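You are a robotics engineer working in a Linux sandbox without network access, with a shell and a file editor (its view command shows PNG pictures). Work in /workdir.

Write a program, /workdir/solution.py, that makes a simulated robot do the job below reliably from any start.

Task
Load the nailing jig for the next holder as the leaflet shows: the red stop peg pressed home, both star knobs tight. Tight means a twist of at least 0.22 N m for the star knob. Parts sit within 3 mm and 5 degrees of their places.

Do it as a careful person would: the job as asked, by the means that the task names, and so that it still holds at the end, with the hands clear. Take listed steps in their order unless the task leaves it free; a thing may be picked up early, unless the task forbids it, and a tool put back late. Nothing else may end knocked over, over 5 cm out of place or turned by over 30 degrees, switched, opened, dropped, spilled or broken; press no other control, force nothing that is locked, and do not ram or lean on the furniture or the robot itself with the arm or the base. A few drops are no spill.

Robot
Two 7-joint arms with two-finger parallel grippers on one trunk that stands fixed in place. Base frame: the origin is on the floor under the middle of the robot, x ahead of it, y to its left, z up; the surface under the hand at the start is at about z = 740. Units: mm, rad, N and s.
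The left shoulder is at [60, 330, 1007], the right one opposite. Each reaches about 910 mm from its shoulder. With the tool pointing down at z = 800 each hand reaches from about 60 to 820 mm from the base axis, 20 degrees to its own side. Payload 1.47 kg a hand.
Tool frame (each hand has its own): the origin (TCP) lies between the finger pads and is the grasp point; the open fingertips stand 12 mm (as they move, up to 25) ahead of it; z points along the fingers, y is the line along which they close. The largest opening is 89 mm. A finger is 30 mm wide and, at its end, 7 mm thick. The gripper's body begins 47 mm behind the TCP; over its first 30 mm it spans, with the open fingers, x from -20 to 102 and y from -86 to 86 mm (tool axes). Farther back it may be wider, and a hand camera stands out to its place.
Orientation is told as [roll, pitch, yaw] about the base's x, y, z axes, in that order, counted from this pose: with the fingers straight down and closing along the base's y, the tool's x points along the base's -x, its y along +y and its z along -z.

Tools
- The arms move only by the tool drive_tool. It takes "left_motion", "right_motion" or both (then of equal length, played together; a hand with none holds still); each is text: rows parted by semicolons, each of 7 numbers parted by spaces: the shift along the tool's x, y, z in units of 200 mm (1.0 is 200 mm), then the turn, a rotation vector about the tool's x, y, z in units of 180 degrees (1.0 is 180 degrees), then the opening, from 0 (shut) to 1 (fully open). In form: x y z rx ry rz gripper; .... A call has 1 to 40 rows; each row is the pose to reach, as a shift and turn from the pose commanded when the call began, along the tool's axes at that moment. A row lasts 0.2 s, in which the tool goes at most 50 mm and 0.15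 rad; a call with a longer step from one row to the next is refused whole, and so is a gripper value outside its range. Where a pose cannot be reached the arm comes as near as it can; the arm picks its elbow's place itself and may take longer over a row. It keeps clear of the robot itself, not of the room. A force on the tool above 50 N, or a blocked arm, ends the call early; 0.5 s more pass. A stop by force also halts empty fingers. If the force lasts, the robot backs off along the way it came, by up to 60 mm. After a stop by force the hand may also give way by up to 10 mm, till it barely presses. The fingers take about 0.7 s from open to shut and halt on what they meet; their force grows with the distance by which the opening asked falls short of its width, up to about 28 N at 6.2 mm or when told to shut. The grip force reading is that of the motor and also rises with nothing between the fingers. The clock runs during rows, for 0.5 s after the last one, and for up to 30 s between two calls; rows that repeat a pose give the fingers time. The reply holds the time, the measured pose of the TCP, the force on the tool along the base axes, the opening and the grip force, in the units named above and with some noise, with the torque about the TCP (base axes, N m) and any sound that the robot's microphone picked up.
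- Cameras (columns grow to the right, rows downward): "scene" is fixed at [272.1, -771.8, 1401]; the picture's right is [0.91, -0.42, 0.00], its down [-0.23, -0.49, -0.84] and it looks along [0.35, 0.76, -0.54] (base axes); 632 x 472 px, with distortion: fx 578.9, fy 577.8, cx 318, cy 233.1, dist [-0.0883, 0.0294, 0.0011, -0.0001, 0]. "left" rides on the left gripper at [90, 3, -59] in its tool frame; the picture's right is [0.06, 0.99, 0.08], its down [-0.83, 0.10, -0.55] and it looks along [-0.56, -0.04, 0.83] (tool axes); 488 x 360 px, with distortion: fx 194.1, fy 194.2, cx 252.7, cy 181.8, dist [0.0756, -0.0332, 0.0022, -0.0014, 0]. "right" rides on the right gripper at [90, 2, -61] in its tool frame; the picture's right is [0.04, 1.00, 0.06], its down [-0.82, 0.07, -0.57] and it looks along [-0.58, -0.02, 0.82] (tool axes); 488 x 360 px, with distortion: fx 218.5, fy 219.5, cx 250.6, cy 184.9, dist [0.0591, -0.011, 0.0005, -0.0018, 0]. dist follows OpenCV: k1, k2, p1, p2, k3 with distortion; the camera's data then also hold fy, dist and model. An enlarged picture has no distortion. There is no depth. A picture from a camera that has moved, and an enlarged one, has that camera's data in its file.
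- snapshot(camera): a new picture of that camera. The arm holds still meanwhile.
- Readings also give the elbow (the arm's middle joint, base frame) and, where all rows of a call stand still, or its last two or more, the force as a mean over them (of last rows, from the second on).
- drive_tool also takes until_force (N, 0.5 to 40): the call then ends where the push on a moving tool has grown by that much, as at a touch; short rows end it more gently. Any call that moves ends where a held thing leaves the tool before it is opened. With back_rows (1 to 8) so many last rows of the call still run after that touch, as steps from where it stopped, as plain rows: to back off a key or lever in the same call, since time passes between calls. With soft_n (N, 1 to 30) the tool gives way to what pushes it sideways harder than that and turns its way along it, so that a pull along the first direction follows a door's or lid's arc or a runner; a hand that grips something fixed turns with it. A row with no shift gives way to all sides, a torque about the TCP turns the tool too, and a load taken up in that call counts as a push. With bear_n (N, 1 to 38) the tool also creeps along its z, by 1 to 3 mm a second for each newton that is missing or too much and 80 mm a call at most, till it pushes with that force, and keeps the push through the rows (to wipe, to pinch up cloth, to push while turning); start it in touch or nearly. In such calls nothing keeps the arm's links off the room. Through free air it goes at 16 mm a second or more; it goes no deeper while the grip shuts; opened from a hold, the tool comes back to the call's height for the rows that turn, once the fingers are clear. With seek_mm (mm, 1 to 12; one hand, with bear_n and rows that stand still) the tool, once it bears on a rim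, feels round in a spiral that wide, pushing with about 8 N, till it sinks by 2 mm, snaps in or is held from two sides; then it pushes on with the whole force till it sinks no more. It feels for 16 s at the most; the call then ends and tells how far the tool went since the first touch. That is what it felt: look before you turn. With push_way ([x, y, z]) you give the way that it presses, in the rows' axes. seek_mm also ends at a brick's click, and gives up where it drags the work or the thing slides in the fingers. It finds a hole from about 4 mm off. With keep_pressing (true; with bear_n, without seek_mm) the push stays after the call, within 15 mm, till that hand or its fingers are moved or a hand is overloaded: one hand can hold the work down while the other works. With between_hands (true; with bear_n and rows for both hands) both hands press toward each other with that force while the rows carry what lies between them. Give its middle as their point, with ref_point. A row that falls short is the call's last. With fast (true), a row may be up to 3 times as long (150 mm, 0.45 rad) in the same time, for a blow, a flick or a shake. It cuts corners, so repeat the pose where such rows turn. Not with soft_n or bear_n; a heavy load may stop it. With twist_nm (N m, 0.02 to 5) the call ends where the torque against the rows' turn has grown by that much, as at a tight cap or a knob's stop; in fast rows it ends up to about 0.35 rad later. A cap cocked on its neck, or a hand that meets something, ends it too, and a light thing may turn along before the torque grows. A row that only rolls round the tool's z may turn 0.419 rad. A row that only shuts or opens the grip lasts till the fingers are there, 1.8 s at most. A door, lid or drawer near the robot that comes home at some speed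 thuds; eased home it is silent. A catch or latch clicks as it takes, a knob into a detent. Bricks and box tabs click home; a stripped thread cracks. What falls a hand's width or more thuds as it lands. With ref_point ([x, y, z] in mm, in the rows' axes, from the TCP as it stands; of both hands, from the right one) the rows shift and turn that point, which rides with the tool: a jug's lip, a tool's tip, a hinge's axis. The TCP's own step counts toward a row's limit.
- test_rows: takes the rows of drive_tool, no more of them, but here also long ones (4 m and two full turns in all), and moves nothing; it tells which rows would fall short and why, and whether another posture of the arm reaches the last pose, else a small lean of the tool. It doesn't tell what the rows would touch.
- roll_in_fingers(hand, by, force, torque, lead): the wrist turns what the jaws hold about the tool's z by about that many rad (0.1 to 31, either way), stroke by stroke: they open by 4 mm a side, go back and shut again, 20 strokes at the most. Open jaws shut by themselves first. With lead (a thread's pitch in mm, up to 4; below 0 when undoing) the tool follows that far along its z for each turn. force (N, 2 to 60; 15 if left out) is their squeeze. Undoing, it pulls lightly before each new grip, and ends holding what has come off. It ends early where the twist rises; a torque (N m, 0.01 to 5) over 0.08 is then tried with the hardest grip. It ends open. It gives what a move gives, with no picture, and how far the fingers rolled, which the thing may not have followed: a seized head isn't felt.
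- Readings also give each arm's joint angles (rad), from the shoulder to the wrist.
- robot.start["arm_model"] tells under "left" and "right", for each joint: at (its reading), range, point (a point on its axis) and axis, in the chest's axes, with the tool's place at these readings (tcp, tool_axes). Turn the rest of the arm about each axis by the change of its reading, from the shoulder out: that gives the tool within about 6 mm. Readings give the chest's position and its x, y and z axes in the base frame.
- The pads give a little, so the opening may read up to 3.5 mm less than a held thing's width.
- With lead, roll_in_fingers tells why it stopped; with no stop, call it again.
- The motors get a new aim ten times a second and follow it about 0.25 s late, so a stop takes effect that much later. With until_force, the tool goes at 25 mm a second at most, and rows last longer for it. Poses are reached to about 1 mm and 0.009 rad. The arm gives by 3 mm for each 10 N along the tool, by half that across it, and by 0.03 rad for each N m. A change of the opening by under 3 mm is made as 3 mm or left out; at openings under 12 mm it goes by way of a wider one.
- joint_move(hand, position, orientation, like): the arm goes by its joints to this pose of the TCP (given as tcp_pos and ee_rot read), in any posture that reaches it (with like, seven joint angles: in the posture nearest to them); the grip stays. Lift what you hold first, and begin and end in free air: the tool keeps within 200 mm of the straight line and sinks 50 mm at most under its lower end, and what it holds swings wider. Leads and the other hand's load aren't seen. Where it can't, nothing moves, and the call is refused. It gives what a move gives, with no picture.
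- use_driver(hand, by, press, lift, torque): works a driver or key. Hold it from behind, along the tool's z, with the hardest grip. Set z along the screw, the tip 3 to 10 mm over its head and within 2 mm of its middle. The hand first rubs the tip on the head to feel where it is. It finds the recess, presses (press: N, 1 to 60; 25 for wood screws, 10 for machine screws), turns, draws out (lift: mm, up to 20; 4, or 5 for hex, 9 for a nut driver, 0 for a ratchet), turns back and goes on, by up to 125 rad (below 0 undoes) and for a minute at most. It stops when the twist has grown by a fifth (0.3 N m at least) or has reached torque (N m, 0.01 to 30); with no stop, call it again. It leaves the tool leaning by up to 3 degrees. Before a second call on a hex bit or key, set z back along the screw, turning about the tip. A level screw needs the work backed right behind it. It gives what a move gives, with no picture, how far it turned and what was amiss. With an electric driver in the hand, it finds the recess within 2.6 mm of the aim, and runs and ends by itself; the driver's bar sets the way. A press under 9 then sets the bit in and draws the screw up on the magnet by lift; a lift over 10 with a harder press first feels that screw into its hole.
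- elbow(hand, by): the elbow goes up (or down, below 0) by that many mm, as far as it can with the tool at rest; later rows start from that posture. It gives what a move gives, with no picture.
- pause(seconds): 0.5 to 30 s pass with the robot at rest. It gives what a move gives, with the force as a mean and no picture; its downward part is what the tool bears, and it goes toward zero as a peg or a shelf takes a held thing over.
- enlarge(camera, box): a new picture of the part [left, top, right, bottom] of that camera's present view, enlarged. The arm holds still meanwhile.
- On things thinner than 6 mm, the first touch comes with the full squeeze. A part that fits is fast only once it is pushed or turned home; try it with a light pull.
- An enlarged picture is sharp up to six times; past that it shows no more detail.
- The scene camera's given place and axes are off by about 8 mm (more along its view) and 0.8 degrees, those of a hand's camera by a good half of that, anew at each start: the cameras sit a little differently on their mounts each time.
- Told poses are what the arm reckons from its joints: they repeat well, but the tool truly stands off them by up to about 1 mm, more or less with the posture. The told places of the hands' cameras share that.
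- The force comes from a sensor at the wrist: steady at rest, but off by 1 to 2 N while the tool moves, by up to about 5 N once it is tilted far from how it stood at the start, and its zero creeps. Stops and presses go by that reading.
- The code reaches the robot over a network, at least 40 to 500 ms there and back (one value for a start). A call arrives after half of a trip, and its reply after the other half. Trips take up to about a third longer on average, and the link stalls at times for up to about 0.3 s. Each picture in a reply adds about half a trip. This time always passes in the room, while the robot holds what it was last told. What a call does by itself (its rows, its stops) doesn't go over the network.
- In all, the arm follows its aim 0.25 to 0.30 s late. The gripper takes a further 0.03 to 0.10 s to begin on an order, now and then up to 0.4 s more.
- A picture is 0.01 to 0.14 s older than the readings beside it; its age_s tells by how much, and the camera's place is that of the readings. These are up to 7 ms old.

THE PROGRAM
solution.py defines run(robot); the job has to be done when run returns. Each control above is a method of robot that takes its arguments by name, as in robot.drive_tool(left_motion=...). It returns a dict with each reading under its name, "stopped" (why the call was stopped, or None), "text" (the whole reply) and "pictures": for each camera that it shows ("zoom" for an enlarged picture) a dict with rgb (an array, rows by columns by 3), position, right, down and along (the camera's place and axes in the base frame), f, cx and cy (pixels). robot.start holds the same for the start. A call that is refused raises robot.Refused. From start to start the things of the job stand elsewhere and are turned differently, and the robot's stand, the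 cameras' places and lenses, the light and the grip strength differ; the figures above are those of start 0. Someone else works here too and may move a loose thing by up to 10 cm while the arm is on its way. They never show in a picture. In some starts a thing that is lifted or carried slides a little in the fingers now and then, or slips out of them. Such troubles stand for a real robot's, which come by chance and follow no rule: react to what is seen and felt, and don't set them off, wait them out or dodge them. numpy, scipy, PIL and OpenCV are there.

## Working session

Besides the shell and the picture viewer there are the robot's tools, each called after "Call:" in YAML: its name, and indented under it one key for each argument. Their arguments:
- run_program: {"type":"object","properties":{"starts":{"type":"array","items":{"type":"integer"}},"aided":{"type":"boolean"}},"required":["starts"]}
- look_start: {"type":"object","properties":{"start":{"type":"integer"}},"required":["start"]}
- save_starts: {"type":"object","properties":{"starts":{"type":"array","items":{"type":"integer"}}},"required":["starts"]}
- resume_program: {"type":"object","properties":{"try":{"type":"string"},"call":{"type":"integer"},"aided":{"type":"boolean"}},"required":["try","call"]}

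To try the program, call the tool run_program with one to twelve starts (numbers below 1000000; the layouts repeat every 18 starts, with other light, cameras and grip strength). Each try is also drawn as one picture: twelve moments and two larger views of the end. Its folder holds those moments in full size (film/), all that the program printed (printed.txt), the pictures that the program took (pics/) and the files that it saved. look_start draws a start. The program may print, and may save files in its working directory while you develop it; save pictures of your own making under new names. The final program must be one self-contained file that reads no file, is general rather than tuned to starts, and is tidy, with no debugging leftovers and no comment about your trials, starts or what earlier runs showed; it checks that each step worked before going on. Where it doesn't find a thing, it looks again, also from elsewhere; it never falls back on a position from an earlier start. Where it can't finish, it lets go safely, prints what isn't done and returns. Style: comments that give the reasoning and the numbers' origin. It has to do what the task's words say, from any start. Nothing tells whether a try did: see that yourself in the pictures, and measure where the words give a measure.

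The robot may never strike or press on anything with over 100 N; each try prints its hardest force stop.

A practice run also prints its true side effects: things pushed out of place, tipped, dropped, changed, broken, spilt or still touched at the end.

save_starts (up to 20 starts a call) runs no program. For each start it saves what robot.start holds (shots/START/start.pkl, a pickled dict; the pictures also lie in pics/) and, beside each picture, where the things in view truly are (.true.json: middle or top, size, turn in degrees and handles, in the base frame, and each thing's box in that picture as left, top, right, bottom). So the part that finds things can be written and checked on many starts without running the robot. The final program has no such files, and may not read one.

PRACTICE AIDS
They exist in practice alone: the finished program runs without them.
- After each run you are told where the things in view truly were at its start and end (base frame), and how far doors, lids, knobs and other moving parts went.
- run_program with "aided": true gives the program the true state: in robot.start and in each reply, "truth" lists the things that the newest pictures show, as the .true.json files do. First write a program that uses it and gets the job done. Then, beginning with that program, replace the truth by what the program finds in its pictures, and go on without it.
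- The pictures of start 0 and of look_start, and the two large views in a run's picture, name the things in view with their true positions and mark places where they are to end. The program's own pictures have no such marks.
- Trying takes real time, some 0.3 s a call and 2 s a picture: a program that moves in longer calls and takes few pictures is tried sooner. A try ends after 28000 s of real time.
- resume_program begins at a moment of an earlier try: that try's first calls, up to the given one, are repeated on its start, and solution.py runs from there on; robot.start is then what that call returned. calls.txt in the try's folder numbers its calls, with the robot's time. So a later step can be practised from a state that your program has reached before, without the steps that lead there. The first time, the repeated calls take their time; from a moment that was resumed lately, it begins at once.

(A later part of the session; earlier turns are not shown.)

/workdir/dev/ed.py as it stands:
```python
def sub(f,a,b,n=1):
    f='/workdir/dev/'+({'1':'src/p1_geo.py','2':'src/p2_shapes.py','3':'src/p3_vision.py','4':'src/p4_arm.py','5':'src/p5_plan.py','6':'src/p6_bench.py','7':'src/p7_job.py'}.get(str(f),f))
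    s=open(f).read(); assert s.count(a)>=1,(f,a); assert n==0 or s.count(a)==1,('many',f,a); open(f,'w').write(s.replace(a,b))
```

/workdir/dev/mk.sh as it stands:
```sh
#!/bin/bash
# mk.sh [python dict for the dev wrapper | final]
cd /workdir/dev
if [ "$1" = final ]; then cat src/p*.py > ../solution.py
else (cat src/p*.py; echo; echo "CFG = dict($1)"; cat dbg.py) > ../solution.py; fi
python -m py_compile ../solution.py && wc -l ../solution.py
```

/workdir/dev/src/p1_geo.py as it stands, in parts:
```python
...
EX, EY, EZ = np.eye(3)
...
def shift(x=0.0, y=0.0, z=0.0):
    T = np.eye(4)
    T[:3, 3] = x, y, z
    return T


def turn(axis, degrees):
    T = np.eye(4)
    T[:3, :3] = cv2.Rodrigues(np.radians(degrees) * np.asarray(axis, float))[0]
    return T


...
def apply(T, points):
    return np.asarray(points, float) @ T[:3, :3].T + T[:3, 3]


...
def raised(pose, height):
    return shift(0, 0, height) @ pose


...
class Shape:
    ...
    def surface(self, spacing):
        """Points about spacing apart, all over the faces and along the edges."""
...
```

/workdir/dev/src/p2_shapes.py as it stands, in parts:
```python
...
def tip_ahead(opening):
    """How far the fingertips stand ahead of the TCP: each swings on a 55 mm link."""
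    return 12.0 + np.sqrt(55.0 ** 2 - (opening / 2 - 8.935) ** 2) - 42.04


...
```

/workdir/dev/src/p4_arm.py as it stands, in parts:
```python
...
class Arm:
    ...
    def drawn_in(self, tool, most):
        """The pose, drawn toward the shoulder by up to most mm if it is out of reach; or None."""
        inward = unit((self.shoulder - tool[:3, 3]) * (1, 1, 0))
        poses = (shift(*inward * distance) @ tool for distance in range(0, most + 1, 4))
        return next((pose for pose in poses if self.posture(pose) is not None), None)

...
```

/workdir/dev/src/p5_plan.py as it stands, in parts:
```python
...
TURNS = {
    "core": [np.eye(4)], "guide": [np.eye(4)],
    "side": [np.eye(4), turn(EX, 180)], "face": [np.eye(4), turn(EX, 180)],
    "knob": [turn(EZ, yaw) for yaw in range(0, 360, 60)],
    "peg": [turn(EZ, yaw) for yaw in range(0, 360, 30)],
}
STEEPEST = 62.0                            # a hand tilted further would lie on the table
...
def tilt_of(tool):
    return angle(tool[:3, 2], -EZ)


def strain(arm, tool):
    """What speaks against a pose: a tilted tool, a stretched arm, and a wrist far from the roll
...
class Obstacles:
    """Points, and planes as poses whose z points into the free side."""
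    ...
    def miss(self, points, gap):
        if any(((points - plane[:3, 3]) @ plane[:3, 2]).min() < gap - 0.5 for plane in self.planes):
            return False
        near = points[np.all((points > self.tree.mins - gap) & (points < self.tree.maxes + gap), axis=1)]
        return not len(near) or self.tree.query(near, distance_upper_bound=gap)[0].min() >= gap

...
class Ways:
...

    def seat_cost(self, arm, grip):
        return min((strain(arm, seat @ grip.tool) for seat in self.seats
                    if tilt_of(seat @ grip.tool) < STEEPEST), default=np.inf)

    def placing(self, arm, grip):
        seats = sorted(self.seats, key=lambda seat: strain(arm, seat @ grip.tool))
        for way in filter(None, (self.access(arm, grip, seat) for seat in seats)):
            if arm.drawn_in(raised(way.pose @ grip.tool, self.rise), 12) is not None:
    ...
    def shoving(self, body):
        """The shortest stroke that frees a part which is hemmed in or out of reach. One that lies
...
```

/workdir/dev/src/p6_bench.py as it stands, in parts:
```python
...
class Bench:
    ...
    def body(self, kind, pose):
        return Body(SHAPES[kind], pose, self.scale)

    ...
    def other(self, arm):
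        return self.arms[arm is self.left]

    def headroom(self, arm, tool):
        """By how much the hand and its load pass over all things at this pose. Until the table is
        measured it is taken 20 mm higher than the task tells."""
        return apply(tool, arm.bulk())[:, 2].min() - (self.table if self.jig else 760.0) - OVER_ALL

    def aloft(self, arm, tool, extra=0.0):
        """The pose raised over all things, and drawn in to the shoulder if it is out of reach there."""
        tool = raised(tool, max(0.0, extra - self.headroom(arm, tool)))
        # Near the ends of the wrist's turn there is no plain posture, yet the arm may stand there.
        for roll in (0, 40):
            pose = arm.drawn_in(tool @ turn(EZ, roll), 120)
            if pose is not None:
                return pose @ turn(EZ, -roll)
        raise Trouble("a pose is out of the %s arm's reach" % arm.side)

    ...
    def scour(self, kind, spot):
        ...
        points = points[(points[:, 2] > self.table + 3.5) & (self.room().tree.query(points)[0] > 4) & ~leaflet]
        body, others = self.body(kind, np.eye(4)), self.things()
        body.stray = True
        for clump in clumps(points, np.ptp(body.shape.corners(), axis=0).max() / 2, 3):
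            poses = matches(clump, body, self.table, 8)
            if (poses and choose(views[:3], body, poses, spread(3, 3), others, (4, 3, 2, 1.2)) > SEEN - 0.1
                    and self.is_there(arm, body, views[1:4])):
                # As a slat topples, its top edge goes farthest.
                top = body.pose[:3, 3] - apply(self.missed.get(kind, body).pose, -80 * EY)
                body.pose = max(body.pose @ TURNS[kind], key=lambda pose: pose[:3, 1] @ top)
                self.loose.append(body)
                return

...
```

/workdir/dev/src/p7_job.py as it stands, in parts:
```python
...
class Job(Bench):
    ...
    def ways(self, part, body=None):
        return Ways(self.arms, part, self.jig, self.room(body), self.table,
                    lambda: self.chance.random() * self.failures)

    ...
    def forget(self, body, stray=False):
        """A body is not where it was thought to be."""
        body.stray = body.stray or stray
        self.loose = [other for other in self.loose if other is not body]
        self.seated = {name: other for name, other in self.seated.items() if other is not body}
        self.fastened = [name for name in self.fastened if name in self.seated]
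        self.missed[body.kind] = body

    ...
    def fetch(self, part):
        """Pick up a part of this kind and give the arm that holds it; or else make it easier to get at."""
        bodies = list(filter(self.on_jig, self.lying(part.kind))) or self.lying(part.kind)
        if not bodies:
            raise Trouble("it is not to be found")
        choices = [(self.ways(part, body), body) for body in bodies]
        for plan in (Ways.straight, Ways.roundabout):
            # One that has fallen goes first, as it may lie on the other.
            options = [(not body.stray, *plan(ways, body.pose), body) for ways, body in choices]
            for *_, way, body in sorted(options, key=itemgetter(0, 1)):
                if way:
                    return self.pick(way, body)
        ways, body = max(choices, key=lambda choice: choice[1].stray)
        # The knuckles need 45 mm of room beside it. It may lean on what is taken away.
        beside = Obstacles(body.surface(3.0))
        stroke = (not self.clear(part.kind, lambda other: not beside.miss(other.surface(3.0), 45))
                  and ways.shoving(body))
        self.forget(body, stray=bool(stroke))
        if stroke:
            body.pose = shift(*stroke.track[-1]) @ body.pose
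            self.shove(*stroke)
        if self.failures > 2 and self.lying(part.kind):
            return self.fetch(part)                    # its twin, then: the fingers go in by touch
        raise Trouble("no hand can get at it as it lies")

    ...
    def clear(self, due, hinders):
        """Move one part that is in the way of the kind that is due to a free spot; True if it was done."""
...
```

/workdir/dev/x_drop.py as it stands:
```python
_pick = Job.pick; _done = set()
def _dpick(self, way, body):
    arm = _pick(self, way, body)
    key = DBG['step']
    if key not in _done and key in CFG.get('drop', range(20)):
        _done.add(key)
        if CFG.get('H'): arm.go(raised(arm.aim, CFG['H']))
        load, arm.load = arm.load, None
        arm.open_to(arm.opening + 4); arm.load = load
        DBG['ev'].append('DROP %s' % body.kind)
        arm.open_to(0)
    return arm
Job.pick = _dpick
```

```bash
cd /workdir/dev; python - <<'E'
from ed import sub
sub(7,'''        # The knuckles need 45 mm of room beside it. It may lean on what is taken away.
        beside = Obstacles(body.surface(3.0))
        stroke = (not self.clear(part.kind, lambda other: not beside.miss(other.surface(3.0), 45))
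                  and ways.shoving(body))
        self.forget(body, stray=bool(stroke))
        if stroke:
''','''        # A finger needs 25 mm of room beside the part, a knuckle 50 mm.
        stroke, own = ways.shoving(body), Obstacles(body.surface(3.0))
        gap = 25 if stroke and self.failures < 4 else 50
        cleared = self.clear(part.kind, lambda other: not own.miss(other.surface(3.0), gap))
        self.forget(body, stray=bool(stroke))
        if stroke and not cleared:
''')
sub(6,'''                top = body.pose[:3, 3] - apply(self.missed.get(kind, body).pose, -80 * EY)
                body.pose = max(body.pose @ TURNS[kind], key=lambda pose: pose[:3, 1] @ top)
''','''                x, y, _ = body.pose[:3, 3] - apply(self.missed.get(kind, body).pose, -80 * EY)
                body.pose = max(body.pose @ TURNS[kind], key=lambda pose: pose[:3, 1] @ (x, y, 10))
''')
sub(6,'''        """The pose raised over all things, and drawn in to the shoulder if it is out of reach there."""
        tool = raised(tool, max(0.0, extra - self.headroom(arm, tool)))
        # Near the ends of the wrist's turn there is no plain posture, yet the arm may stand there.
        for roll in (0, 40):
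            pose = arm.drawn_in(tool @ turn(EZ, roll), 120)
''','''        """The pose raised over all things; if need be, drawn in to the shoulder and off the wall."""
        tool = raised(tool, max(0.0, extra - self.headroom(arm, tool)))
        # Near the ends of the wrist's turn there is no plain posture, yet the arm may stand there.
        for aside, roll in product((0, 40), repeat=2):
            pose = arm.drawn_in(shift(*aside * arm.wall[:3, 2]) @ tool @ turn(EZ, roll), 120)
''')
sub(5,'''    def seat_cost(self, arm, grip):
        return min((strain(arm, seat @ grip.tool) for seat in self.seats
                    if tilt_of(seat @ grip.tool) < STEEPEST), default=np.inf)

    def placing(self, arm, grip):
        seats = sorted(self.seats, key=lambda seat: strain(arm, seat @ grip.tool))
''','''    def seats_for(self, grip):
        """Held by its very end, a slat would swing in the fingers at the first touch."""
        steady = abs(apply(grip.tool, tip_ahead(grip.width) * EZ)[0]) < 60
        return [seat for seat in self.seats if steady and tilt_of(seat @ grip.tool) < STEEPEST]

    def seat_cost(self, arm, grip):
        return min((strain(arm, seat @ grip.tool) for seat in self.seats_for(grip)), default=np.inf)

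    def placing(self, arm, grip):
        seats = sorted(self.seats_for(grip), key=lambda seat: strain(arm, seat @ grip.tool))
''')
E
./mk.sh "extra=open('/workdir/dev/x_drop.py').read(), drop=[2,3], H=40, until=5"
```

```text
2251 ../solution.py
```

Call:
run_program:
  starts: [94,99,100,105,78,79,80,82,83,84,85,88]

```text
start 94: the program ran to its end; ended at 1551 s after 601 calls; force stops 0; side effects: none; picture: runs/046_start94/film.png
truly, at the start (base frame, mm): side slat middle [673.0, 186.0, 771.0], turned -96.0 degrees; side slat middle [717.0, 180.0, 771.0], turned 84.0 degrees; tapered core middle [517.0, -302.0, 768.0], turned -135.0 degrees; face slat middle [628.0, 191.0, 788.0], turned 84.0 degrees; nail guide middle [709.0, -330.0, 753.0], turned -115.0 degrees; stop peg middle [532.0, 121.0, 796.0], turned 51.0 degrees; star knob middle [492.0, -40.0, 748.0], turned -114.0 degrees; star knob middle [514.0, -137.0, 748.0], turned -91.0 degrees; peg block middle [532.0, 121.0, 750.0], turned -124.0 degrees; slat stand middle [673.0, 185.0, 751.0], turned -96.0 degrees
truly, at the end (base frame, mm): side slat middle [713.0, -71.0, 798.0], turned -101.0 degrees; side slat middle [764.0, 249.0, 757.0], turned 85.0 degrees; tapered core middle [676.0, -68.0, 786.0], turned -96.0 degrees; face slat middle [510.0, -280.0, 743.0], turned 90.0 degrees; nail guide middle [709.0, -330.0, 753.0], turned -115.0 degrees; stop peg middle [532.0, 121.0, 796.0], turned 51.0 degrees; star knob middle [492.0, -40.0, 748.0], turned -114.0 degrees; star knob middle [514.0, -137.0, 748.0], turned -91.0 degrees; peg block middle [532.0, 121.0, 750.0], turned -124.0 degrees; slat stand middle [673.0, 186.0, 751.0], turned -95.0 degrees
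steps 3 calls 601 cpu 816 | DROP side | #101 SLIP at [680. 254. 893.] | #101 Could not seat the far side slat: it has slipped out of the fingers. | #142 Could not seat the far side slat: as it was held it could not be seated. | #164 Could not seat the far side slat: no hand can get at it as it lies. | #231 Could not seat the far side slat: no hand can get at it as it lies. | #348 Could not seat the near side slat: no hand can get at it as it lies. | #364 Could not seat the near side slat: no hand can get at it as it lies. | #379 Could not seat the near side slat: no hand can get at it as it lies. | #394 Could not seat the near side slat: no hand can get at it as it lies. | #422 Could not seat the near side slat: no hand can get at it as it lies. | #440 Could not seat the near side slat: no hand can get at it as it lies. | #468 Could not seat the near side slat: no hand can get at it as it lies. | #498 Could not seat the near side slat: no hand can get at it as it lies. | #526 Could not seat the near side slat: no hand can get at it as it lies. | #557 Could not seat the near side slat: no hand can get at it as it lies. | #582 Could not seat the near side slat: no hand can get at it as it lies. | #598 Could not seat the near side slat: no hand can get at it as it lies. | #601 Not done: seat the near side slat; seat the face slat; seat the stop peg; press the stop peg home; seat the na

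start 99: the program ran to its end; ended at 729 s after 352 calls; force stops 0; side effects: none; picture: runs/046_start99/film.png
truly, at the start (base frame, mm): side slat middle [653.0, 180.0, 776.0], turned -112.0 degrees; side slat middle [696.0, 161.0, 776.0], turned 68.0 degrees; tapered core middle [508.0, -288.0, 774.0], turned -95.0 degrees; face slat middle [611.0, 198.0, 795.0], turned 68.0 degrees; nail guide middle [657.0, -292.0, 758.0], turned -90.0 degrees; stop peg middle [511.0, 14.0, 803.0], turned 178.0 degrees; star knob middle [453.0, -52.0, 753.0], turned -105.0 degrees; star knob middle [422.0, -152.0, 753.0], turned -77.0 degrees; peg block middle [511.0, 14.0, 755.0], turned -107.0 degrees; slat stand middle [653.0, 179.0, 756.0], turned -112.0 degrees
truly, at the end (base frame, mm): side slat middle [686.0, -65.0, 804.0], turned -101.0 degrees; side slat middle [609.0, -56.0, 804.0], turned -91.0 degrees; tapered core middle [647.0, -61.0, 792.0], turned -96.0 degrees; face slat middle [648.0, -61.0, 842.0], turned -96.0 degrees; nail guide middle [657.0, -292.0, 758.0], turned -90.0 degrees; stop peg middle [511.0, 14.0, 803.0], turned 178.0 degrees; star knob middle [453.0, -52.0, 753.0], turned -105.0 degrees; star knob middle [422.0, -152.0, 753.0], turned -77.0 degrees; peg block middle [511.0, 14.0, 755.0], turned -107.0 degrees; leaflet middle [918.0, -34.0, 886.0], turned -91.0 degrees; slat stand middle [652.0, 180.0, 756.0], turned -113.0 degrees
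steps 5 calls 352 cpu 132 | DROP side | #101 SLIP at [654. 184. 891.] | #101 Could not seat the far side slat: it has slipped out of the fingers. | DROP side | #175 SLIP at [696. 162. 893.] | #175 Could not seat the near side slat: it has slipped out of the fingers. | #206 Could not seat the near side slat: no hand can get at it as it lies. | #228 Could not seat the near side slat: no hand can get at it as it lies.

start 100: the program ran to its end; ended at 581 s after 347 calls; force stops 0; side effects: none; picture: runs/046_start100/film.png
truly, at the start (base frame, mm): side slat middle [610.0, 314.0, 772.0], turned -70.0 degrees; side slat middle [570.0, 299.0, 772.0], turned -70.0 degrees; tapered core middle [570.0, -253.0, 770.0], turned -66.0 degrees; face slat middle [650.0, 327.0, 789.0], turned -70.0 degrees; nail guide middle [756.0, -203.0, 756.0], turned -91.0 degrees; stop peg middle [486.0, 87.0, 797.0], turned 111.0 degrees; star knob middle [483.0, -18.0, 750.0], turned -104.0 degrees; star knob middle [548.0, -29.0, 750.0], turned -52.0 degrees; peg block middle [486.0, 87.0, 753.0], turned -60.0 degrees; slat stand middle [610.0, 313.0, 754.0], turned -70.0 degrees
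truly, at the end (base frame, mm): side slat middle [618.0, 31.0, 798.0], turned -83.0 degrees; side slat middle [689.0, 33.0, 799.0], turned -93.0 degrees; tapered core middle [653.0, 32.0, 787.0], turned -88.0 degrees; face slat middle [653.0, 32.0, 833.0], turned -88.0 degrees; nail guide middle [756.0, -203.0, 756.0], turned -91.0 degrees; stop peg middle [486.0, 87.0, 797.0], turned 111.0 degrees; star knob middle [483.0, -18.0, 750.0], turned -104.0 degrees; star knob middle [548.0, -29.0, 750.0], turned -52.0 degrees; peg block middle [486.0, 87.0, 753.0], turned -60.0 degrees; leaflet middle [893.0, 112.0, 874.0], turned -90.0 degrees; slat stand middle [596.0, 309.0, 754.0], turned -67.0 degrees
steps 5 calls 347 cpu 125 | #64 SLIP at [ 570. -253.  943.] | #64 Could not seat the core: it has slipped out of the fingers. | DROP side | #146 SLIP at [569. 298. 882.] | #146 Could not seat the far side slat: it has slipped out of the fingers. | DROP side | #232 SLIP at [603. 305. 887.] | #232 Could not seat the near side slat: it has slipped out of the fingers.

start 105: the program ran to its end; ended at 854 s after 420 calls; force stops 0; side effects: none; picture: runs/046_start105/film.png
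truly, at the start (base frame, mm): side slat middle [682.0, 247.0, 778.0], turned -111.0 degrees; side slat middle [604.0, 278.0, 778.0], turned -111.0 degrees; tapered core middle [526.0, -290.0, 776.0], turned -93.0 degrees; face slat middle [642.0, 261.0, 795.0], turned -111.0 degrees; nail guide middle [703.0, -281.0, 762.0], turned -59.0 degrees; stop peg middle [482.0, 89.0, 802.0], turned 84.0 degrees; star knob middle [500.0, -30.0, 757.0], turned -133.0 degrees; star knob middle [483.0, -99.0, 757.0], turned -98.0 degrees; peg block middle [482.0, 89.0, 759.0], turned -103.0 degrees; slat stand middle [642.0, 262.0, 760.0], turned -111.0 degrees
truly, at the end (base frame, mm): side slat middle [637.0, -29.0, 804.0], turned -88.0 degrees; side slat middle [706.0, -32.0, 804.0], turned -97.0 degrees; tapered core middle [672.0, -31.0, 793.0], turned -92.0 degrees; face slat middle [672.0, -31.0, 838.0], turned -92.0 degrees; nail guide middle [703.0, -281.0, 762.0], turned -59.0 degrees; stop peg middle [482.0, 89.0, 802.0], turned 84.0 degrees; star knob middle [500.0, -30.0, 757.0], turned -133.0 degrees; star knob middle [483.0, -99.0, 757.0], turned -98.0 degrees; peg block middle [482.0, 89.0, 759.0], turned -103.0 degrees; leaflet middle [944.0, 20.0, 892.0], turned -99.0 degrees; slat stand middle [642.0, 262.0, 760.0], turned -111.0 degrees
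steps 5 calls 420 cpu 189 | DROP side | #101 SLIP at [682. 250. 901.] | #101 Could not seat the far side slat: it has slipped out of the fingers. | #163 Could not seat the near side slat: no hand can get at it as it lies. | #183 Could not seat the near side slat: no hand can get at it as it lies. | #205 Could not seat the near side slat: no hand can get at it as it lies. | #227 Could not seat the near side slat: no hand can get at it as it lies. | DROP side | #257 SLIP at [747. 214. 852.] | #257 Could not seat the near side slat: it has slipped out of the fingers.

start 78: the program ran to its end; ended at 643 s after 357 calls; force stops 0; side effects: none; picture: runs/046_start78/film.png
truly, at the start (base frame, mm): side slat middle [635.0, 257.0, 763.0], turned -79.0 degrees; side slat middle [593.0, 248.0, 763.0], turned -79.0 degrees; tapered core middle [549.0, -179.0, 760.0], turned -98.0 degrees; face slat middle [677.0, 264.0, 780.0], turned -79.0 degrees; nail guide middle [752.0, -173.0, 746.0], turned -70.0 degrees; stop peg middle [478.0, 191.0, 787.0], turned -10.0 degrees; star knob middle [567.0, 68.0, 741.0], turned -103.0 degrees; star knob middle [538.0, -57.0, 741.0], turned -108.0 degrees; peg block middle [478.0, 191.0, 743.0], turned -43.0 degrees; slat stand middle [635.0, 256.0, 744.0], turned -79.0 degrees
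truly, at the end (base frame, mm): side slat middle [638.0, 39.0, 789.0], turned -83.0 degrees; side slat middle [709.0, 41.0, 789.0], turned -92.0 degrees; tapered core middle [673.0, 40.0, 778.0], turned -88.0 degrees; face slat middle [674.0, 39.0, 824.0], turned -88.0 degrees; nail guide middle [752.0, -173.0, 746.0], turned -70.0 degrees; stop peg middle [478.0, 191.0, 787.0], turned -10.0 degrees; star knob middle [567.0, 68.0, 741.0], turned -103.0 degrees; star knob middle [538.0, -57.0, 741.0], turned -108.0 degrees; leaflet middle [935.0, 5.0, 871.0], turned -90.0 degrees; slat stand middle [639.0, 258.0, 744.0], turned -79.0 degrees; peg block middle [478.0, 191.0, 743.0], turned -43.0 degrees
steps 5 calls 357 cpu 142 | DROP side | #102 SLIP at [594. 244. 876.] | #102 Could not seat the far side slat: it has slipped out of the fingers. | DROP side | #176 SLIP at [634. 250. 886.] | #176 Could not seat the near side slat: it has slipped out of the fingers. | #254 Could not seat the near side slat: no hand can get at it as it lies.

start 79: the program ran to its end; ended at 624 s after 353 calls; force stops 0; side effects: none; picture: runs/046_start79/film.png
truly, at the start (base frame, mm): side slat middle [566.0, 249.0, 776.0], turned -76.0 degrees; side slat middle [648.0, 267.0, 776.0], turned 104.0 degrees; tapered core middle [591.0, -217.0, 773.0], turned -92.0 degrees; face slat middle [607.0, 259.0, 792.0], turned 104.0 degrees; nail guide middle [723.0, -269.0, 759.0], turned -105.0 degrees; stop peg middle [522.0, 34.0, 799.0], turned -29.0 degrees; star knob middle [473.0, -39.0, 754.0], turned -80.0 degrees; star knob middle [497.0, -101.0, 754.0], turned -70.0 degrees; peg block middle [522.0, 34.0, 756.0], turned -64.0 degrees; slat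 stand middle [607.0, 258.0, 757.0], turned -76.0 degrees
truly, at the end (base frame, mm): side slat middle [713.0, -16.0, 801.0], turned -96.0 degrees; side slat middle [642.0, -13.0, 810.0], turned -87.0 degrees; tapered core middle [678.0, -15.0, 790.0], turned -91.0 degrees; face slat middle [677.0, -15.0, 835.0], turned -91.0 degrees; nail guide middle [723.0, -269.0, 759.0], turned -105.0 degrees; stop peg middle [522.0, 34.0, 799.0], turned -29.0 degrees; star knob middle [473.0, -39.0, 754.0], turned -80.0 degrees; star knob middle [497.0, -101.0, 754.0], turned -70.0 degrees; peg block middle [522.0, 34.0, 756.0], turned -64.0 degrees; leaflet middle [957.0, 16.0, 880.0], turned -84.0 degrees; slat stand middle [607.0, 258.0, 757.0], turned -76.0 degrees
steps 5 calls 353 cpu 140 | DROP side | #101 SLIP at [566. 251. 890.] | #101 Could not seat the far side slat: it has slipped out of the fingers. | DROP side | #175 SLIP at [647. 272. 893.] | #175 Could not seat the near side slat: it has slipped out of the fingers. | #212 SLIP at [705. 330. 810.] | #212 Could not seat the near side slat: it has slipped out of the fingers.

start 80: the program ran to its end; ended at 556 s after 290 calls; force stops 0; side effects: none; picture: runs/046_start80/film.png
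truly, at the start (base frame, mm): side slat middle [634.0, 248.0, 778.0], turned -86.0 degrees; side slat middle [592.0, 246.0, 778.0], turned -86.0 degrees; tapered core middle [541.0, -238.0, 775.0], turned -113.0 degrees; face slat middle [677.0, 250.0, 795.0], turned -86.0 degrees; nail guide middle [682.0, -240.0, 761.0], turned -73.0 degrees; stop peg middle [468.0, 134.0, 802.0], turned 147.0 degrees; star knob middle [503.0, -5.0, 756.0], turned -52.0 degrees; star knob middle [547.0, -31.0, 756.0], turned -86.0 degrees; peg block middle [468.0, 134.0, 758.0], turned -126.0 degrees; slat stand middle [634.0, 247.0, 759.0], turned -86.0 degrees
truly, at the end (base frame, mm): side slat middle [617.0, 5.0, 804.0], turned -86.0 degrees; side slat middle [688.0, 5.0, 804.0], turned -95.0 degrees; tapered core middle [652.0, 5.0, 792.0], turned -90.0 degrees; face slat middle [653.0, 6.0, 838.0], turned -90.0 degrees; nail guide middle [682.0, -240.0, 761.0], turned -73.0 degrees; stop peg middle [468.0, 134.0, 802.0], turned 147.0 degrees; star knob middle [503.0, -5.0, 756.0], turned -52.0 degrees; star knob middle [547.0, -31.0, 756.0], turned -86.0 degrees; peg block middle [468.0, 134.0, 758.0], turned -126.0 degrees; leaflet middle [916.0, -109.0, 889.0], turned -80.0 degrees; slat stand middle [632.0, 247.0, 759.0], turned -86.0 degrees
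steps 5 calls 290 cpu 96 | DROP side | #101 SLIP at [592. 243. 887.] | #101 Could not seat the far side slat: it has slipped out of the fingers. | DROP side | #175 SLIP at [632. 243. 890.] | #175 Could not seat the near side slat: it has slipped out of the fingers.

start 82: the program ran to its end; ended at 604 s after 349 calls; force stops 0; side effects: none; picture: runs/046_start82/film.png
truly, at the start (base frame, mm): side slat middle [610.0, 314.0, 772.0], turned -70.0 degrees; side slat middle [570.0, 299.0, 772.0], turned -70.0 degrees; tapered core middle [570.0, -253.0, 770.0], turned -66.0 degrees; face slat middle [650.0, 327.0, 789.0], turned -70.0 degrees; nail guide middle [756.0, -203.0, 756.0], turned -91.0 degrees; stop peg middle [486.0, 87.0, 797.0], turned 111.0 degrees; star knob middle [483.0, -18.0, 750.0], turned -104.0 degrees; star knob middle [548.0, -29.0, 750.0], turned -52.0 degrees; peg block middle [486.0, 87.0, 753.0], turned -60.0 degrees; slat stand middle [610.0, 313.0, 754.0], turned -70.0 degrees
truly, at the end (base frame, mm): side slat middle [617.0, 30.0, 798.0], turned -83.0 degrees; side slat middle [689.0, 33.0, 798.0], turned -93.0 degrees; tapered core middle [654.0, 32.0, 787.0], turned -88.0 degrees; face slat middle [654.0, 32.0, 833.0], turned -88.0 degrees; nail guide middle [756.0, -203.0, 756.0], turned -91.0 degrees; stop peg middle [486.0, 87.0, 797.0], turned 111.0 degrees; star knob middle [483.0, -18.0, 750.0], turned -104.0 degrees; star knob middle [548.0, -29.0, 750.0], turned -52.0 degrees; peg block middle [486.0, 87.0, 753.0], turned -60.0 degrees; leaflet middle [893.0, 112.0, 874.0], turned -90.0 degrees; slat stand middle [605.0, 312.0, 754.0], turned -69.0 degrees
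steps 5 calls 349 cpu 144 | DROP side | #101 SLIP at [571. 295. 886.] | #101 Could not seat the far side slat: it has slipped out of the fingers. | DROP side | #174 SLIP at [609. 309. 889.] | #174 Could not seat the near side slat: it has slipped out of the fingers. | #236 SLIP at [ 510. -150.  779.] | #236 Could not seat the near side slat: it has slipped out of the fingers. | #256 Could not seat the near side slat: no hand can get at it as it lies.

start 83: the program ran to its end; ended at 517 s after 300 calls; force stops 0; side effects: none; picture: runs/046_start83/film.png
truly, at the start (base frame, mm): side slat middle [596.0, 242.0, 767.0], turned 62.0 degrees; side slat middle [522.0, 283.0, 767.0], turned -118.0 degrees; tapered core middle [529.0, -230.0, 764.0], turned -102.0 degrees; face slat middle [559.0, 263.0, 783.0], turned 62.0 degrees; nail guide middle [707.0, -275.0, 750.0], turned -79.0 degrees; stop peg middle [460.0, 16.0, 790.0], turned 80.0 degrees; star knob middle [481.0, -39.0, 745.0], turned -71.0 degrees; star knob middle [449.0, -111.0, 745.0], turned -84.0 degrees; peg block middle [460.0, 16.0, 747.0], turned -84.0 degrees; slat stand middle [559.0, 263.0, 748.0], turned -118.0 degrees
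truly, at the end (base frame, mm): side slat middle [695.0, -16.0, 792.0], turned -96.0 degrees; side slat middle [625.0, -13.0, 792.0], turned -87.0 degrees; tapered core middle [660.0, -14.0, 781.0], turned -91.0 degrees; face slat middle [660.0, -14.0, 827.0], turned -91.0 degrees; nail guide middle [707.0, -275.0, 750.0], turned -79.0 degrees; stop peg middle [460.0, 16.0, 790.0], turned 80.0 degrees; star knob middle [481.0, -39.0, 745.0], turned -71.0 degrees; star knob middle [449.0, -111.0, 745.0], turned -84.0 degrees; peg block middle [460.0, 16.0, 747.0], turned -84.0 degrees; leaflet middle [933.0, -23.0, 872.0], turned -86.0 degrees; slat stand middle [555.0, 265.0, 748.0], turned -118.0 degrees
steps 5 calls 300 cpu 119 | DROP side | #101 SLIP at [520. 278. 881.] | #101 Could not seat the far side slat: it has slipped out of the fingers. | DROP side | #186 SLIP at [504. 187. 872.] | #186 Could not seat the near side slat: it has slipped out of the fingers.

start 84: the program ran to its end; ended at 487 s after 301 calls; force stops 0; side effects: none; picture: runs/046_start84/film.png
truly, at the start (base frame, mm): side slat middle [609.0, 243.0, 765.0], turned -81.0 degrees; side slat middle [651.0, 249.0, 765.0], turned -81.0 degrees; tapered core middle [550.0, -304.0, 762.0], turned -54.0 degrees; face slat middle [566.0, 235.0, 782.0], turned -81.0 degrees; nail guide middle [708.0, -322.0, 748.0], turned -97.0 degrees; stop peg middle [477.0, 54.0, 789.0], turned -121.0 degrees; star knob middle [577.0, -185.0, 743.0], turned -121.0 degrees; star knob middle [480.0, -125.0, 743.0], turned -86.0 degrees; peg block middle [477.0, 54.0, 745.0], turned -89.0 degrees
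truly, at the end (base frame, mm): side slat middle [616.0, -38.0, 791.0], turned -89.0 degrees; side slat middle [687.0, -44.0, 791.0], turned -98.0 degrees; tapered core middle [652.0, -41.0, 780.0], turned -94.0 degrees; face slat middle [652.0, -41.0, 826.0], turned -94.0 degrees; nail guide middle [708.0, -322.0, 748.0], turned -97.0 degrees; stop peg middle [477.0, 54.0, 789.0], turned -121.0 degrees; star knob middle [577.0, -185.0, 743.0], turned -121.0 degrees; star knob middle [480.0, -125.0, 743.0], turned -86.0 degrees; peg block middle [477.0, 54.0, 745.0], turned -89.0 degrees; leaflet middle [922.0, 10.0, 866.0], turned -107.0 degrees; slat stand middle [606.0, 241.0, 746.0], turned -78.0 degrees
steps 5 calls 301 cpu 108 | DROP side | #101 SLIP at [652. 249. 879.] | #101 Could not seat the far side slat: it has slipped out of the fingers. | DROP side | #190 SLIP at [604. 237. 881.] | #190 Could not seat the near side slat: it has slipped out of the fingers.

start 85: the program ran to its end; ended at 2735 s after 2216 calls; force stops 0; side effects: none; picture: runs/046_start85/film.png
truly, at the start (base frame, mm): side slat middle [644.0, 223.0, 777.0], turned -68.0 degrees; side slat middle [688.0, 240.0, 777.0], turned 112.0 degrees; tapered core middle [469.0, -276.0, 774.0], turned -111.0 degrees; face slat middle [602.0, 206.0, 795.0], turned 112.0 degrees; nail guide middle [671.0, -345.0, 759.0], turned -98.0 degrees; stop peg middle [508.0, 59.0, 803.0], turned -37.0 degrees; star knob middle [502.0, -56.0, 753.0], turned -105.0 degrees; star knob middle [467.0, -168.0, 753.0], turned -108.0 degrees; peg block middle [508.0, 59.0, 756.0], turned -96.0 degrees; slat stand middle [645.0, 223.0, 757.0], turned -68.0 degrees
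truly, at the end (base frame, mm): side slat middle [645.0, 236.0, 773.0], turned -65.0 degrees; side slat middle [701.0, -72.0, 805.0], turned -101.0 degrees; tapered core middle [663.0, -69.0, 793.0], turned -96.0 degrees; face slat middle [649.0, 210.0, 780.0], turned 120.0 degrees; nail guide middle [671.0, -345.0, 759.0], turned -98.0 degrees; stop peg middle [508.0, 59.0, 803.0], turned -37.0 degrees; star knob middle [502.0, -56.0, 753.0], turned -105.0 degrees; star knob middle [467.0, -168.0, 753.0], turned -108.0 degrees; slat stand middle [645.0, 222.0, 757.0], turned -68.0 degrees; peg block middle [508.0, 59.0, 756.0], turned -96.0 degrees
steps 3 calls 2216 cpu 858 | DROP side | #103 SLIP at [618. 285. 899.] | #103 Could not seat the far side slat: it has slipped out of the fingers. | #190 Could not seat the near side slat: no hand can get at it as it lies. | DROP face | #222 SLIP at [618. 164. 927.] | #222 Could not seat the near side slat: it has slipped out of the fingers. | #244 Could not seat the near side slat: the fingers met something. | #500 Could not seat the near side slat: it is not to be found. | #757 Could not seat the near side slat: it is not to be found. | #1008 Could not seat the near side slat: it is not to be found. | #1259 Could not seat the near side slat: it is not to be found. | #1369 Could not seat the near side slat: it is no longer where it was. | #1627 Could not seat the near side slat: it is not to be found. | #1871 Could not seat the near side slat: it is not to be found. | #1953 Could not seat the near side slat: it is no longer where it was. | #2213 Could not seat the near side slat: it is not to be found. | #2216 Not done: seat the near side slat; seat the face slat; seat the stop peg; press the stop peg home; seat the na

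start 88: the program ran to its end; ended at 741 s after 414 calls; force stops 0; side effects: none; picture: runs/046_start88/film.png
truly, at the start (base frame, mm): side slat middle [701.0, 253.0, 771.0], turned -118.0 degrees; side slat middle [663.0, 273.0, 771.0], turned -118.0 degrees; tapered core middle [577.0, -196.0, 769.0], turned -90.0 degrees; face slat middle [737.0, 232.0, 788.0], turned -118.0 degrees; nail guide middle [743.0, -204.0, 755.0], turned -88.0 degrees; stop peg middle [552.0, 141.0, 795.0], turned 79.0 degrees; star knob middle [533.0, 3.0, 750.0], turned -93.0 degrees; star knob middle [507.0, -108.0, 750.0], turned -124.0 degrees; peg block middle [552.0, 141.0, 752.0], turned -49.0 degrees
truly, at the end (base frame, mm): side slat middle [722.0, 8.0, 797.0], turned -94.0 degrees; side slat middle [651.0, 7.0, 797.0], turned -84.0 degrees; tapered core middle [686.0, 6.0, 786.0], turned -89.0 degrees; face slat middle [687.0, 7.0, 832.0], turned -89.0 degrees; nail guide middle [743.0, -204.0, 755.0], turned -88.0 degrees; stop peg middle [552.0, 141.0, 795.0], turned 79.0 degrees; star knob middle [533.0, 3.0, 750.0], turned -93.0 degrees; star knob middle [507.0, -108.0, 750.0], turned -124.0 degrees; peg block middle [552.0, 141.0, 752.0], turned -49.0 degrees; leaflet middle [966.0, -8.0, 883.0], turned -98.0 degrees; slat stand middle [695.0, 255.0, 753.0], turned -117.0 degrees
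steps 5 calls 414 cpu 213 | DROP side | #102 SLIP at [662. 272. 882.] | #102 Could not seat the far side slat: it has slipped out of the fingers. | #138 SLIP at [662. 272. 937.] | #138 Could not seat the far side slat: it has slipped out of the fingers. | #190 Could not seat the far side slat: no hand can get at it as it lies. | DROP side | #274 SLIP at [661. 253. 869.] | #274 Could not seat the near side slat: it has slipped out of the fingers.
```

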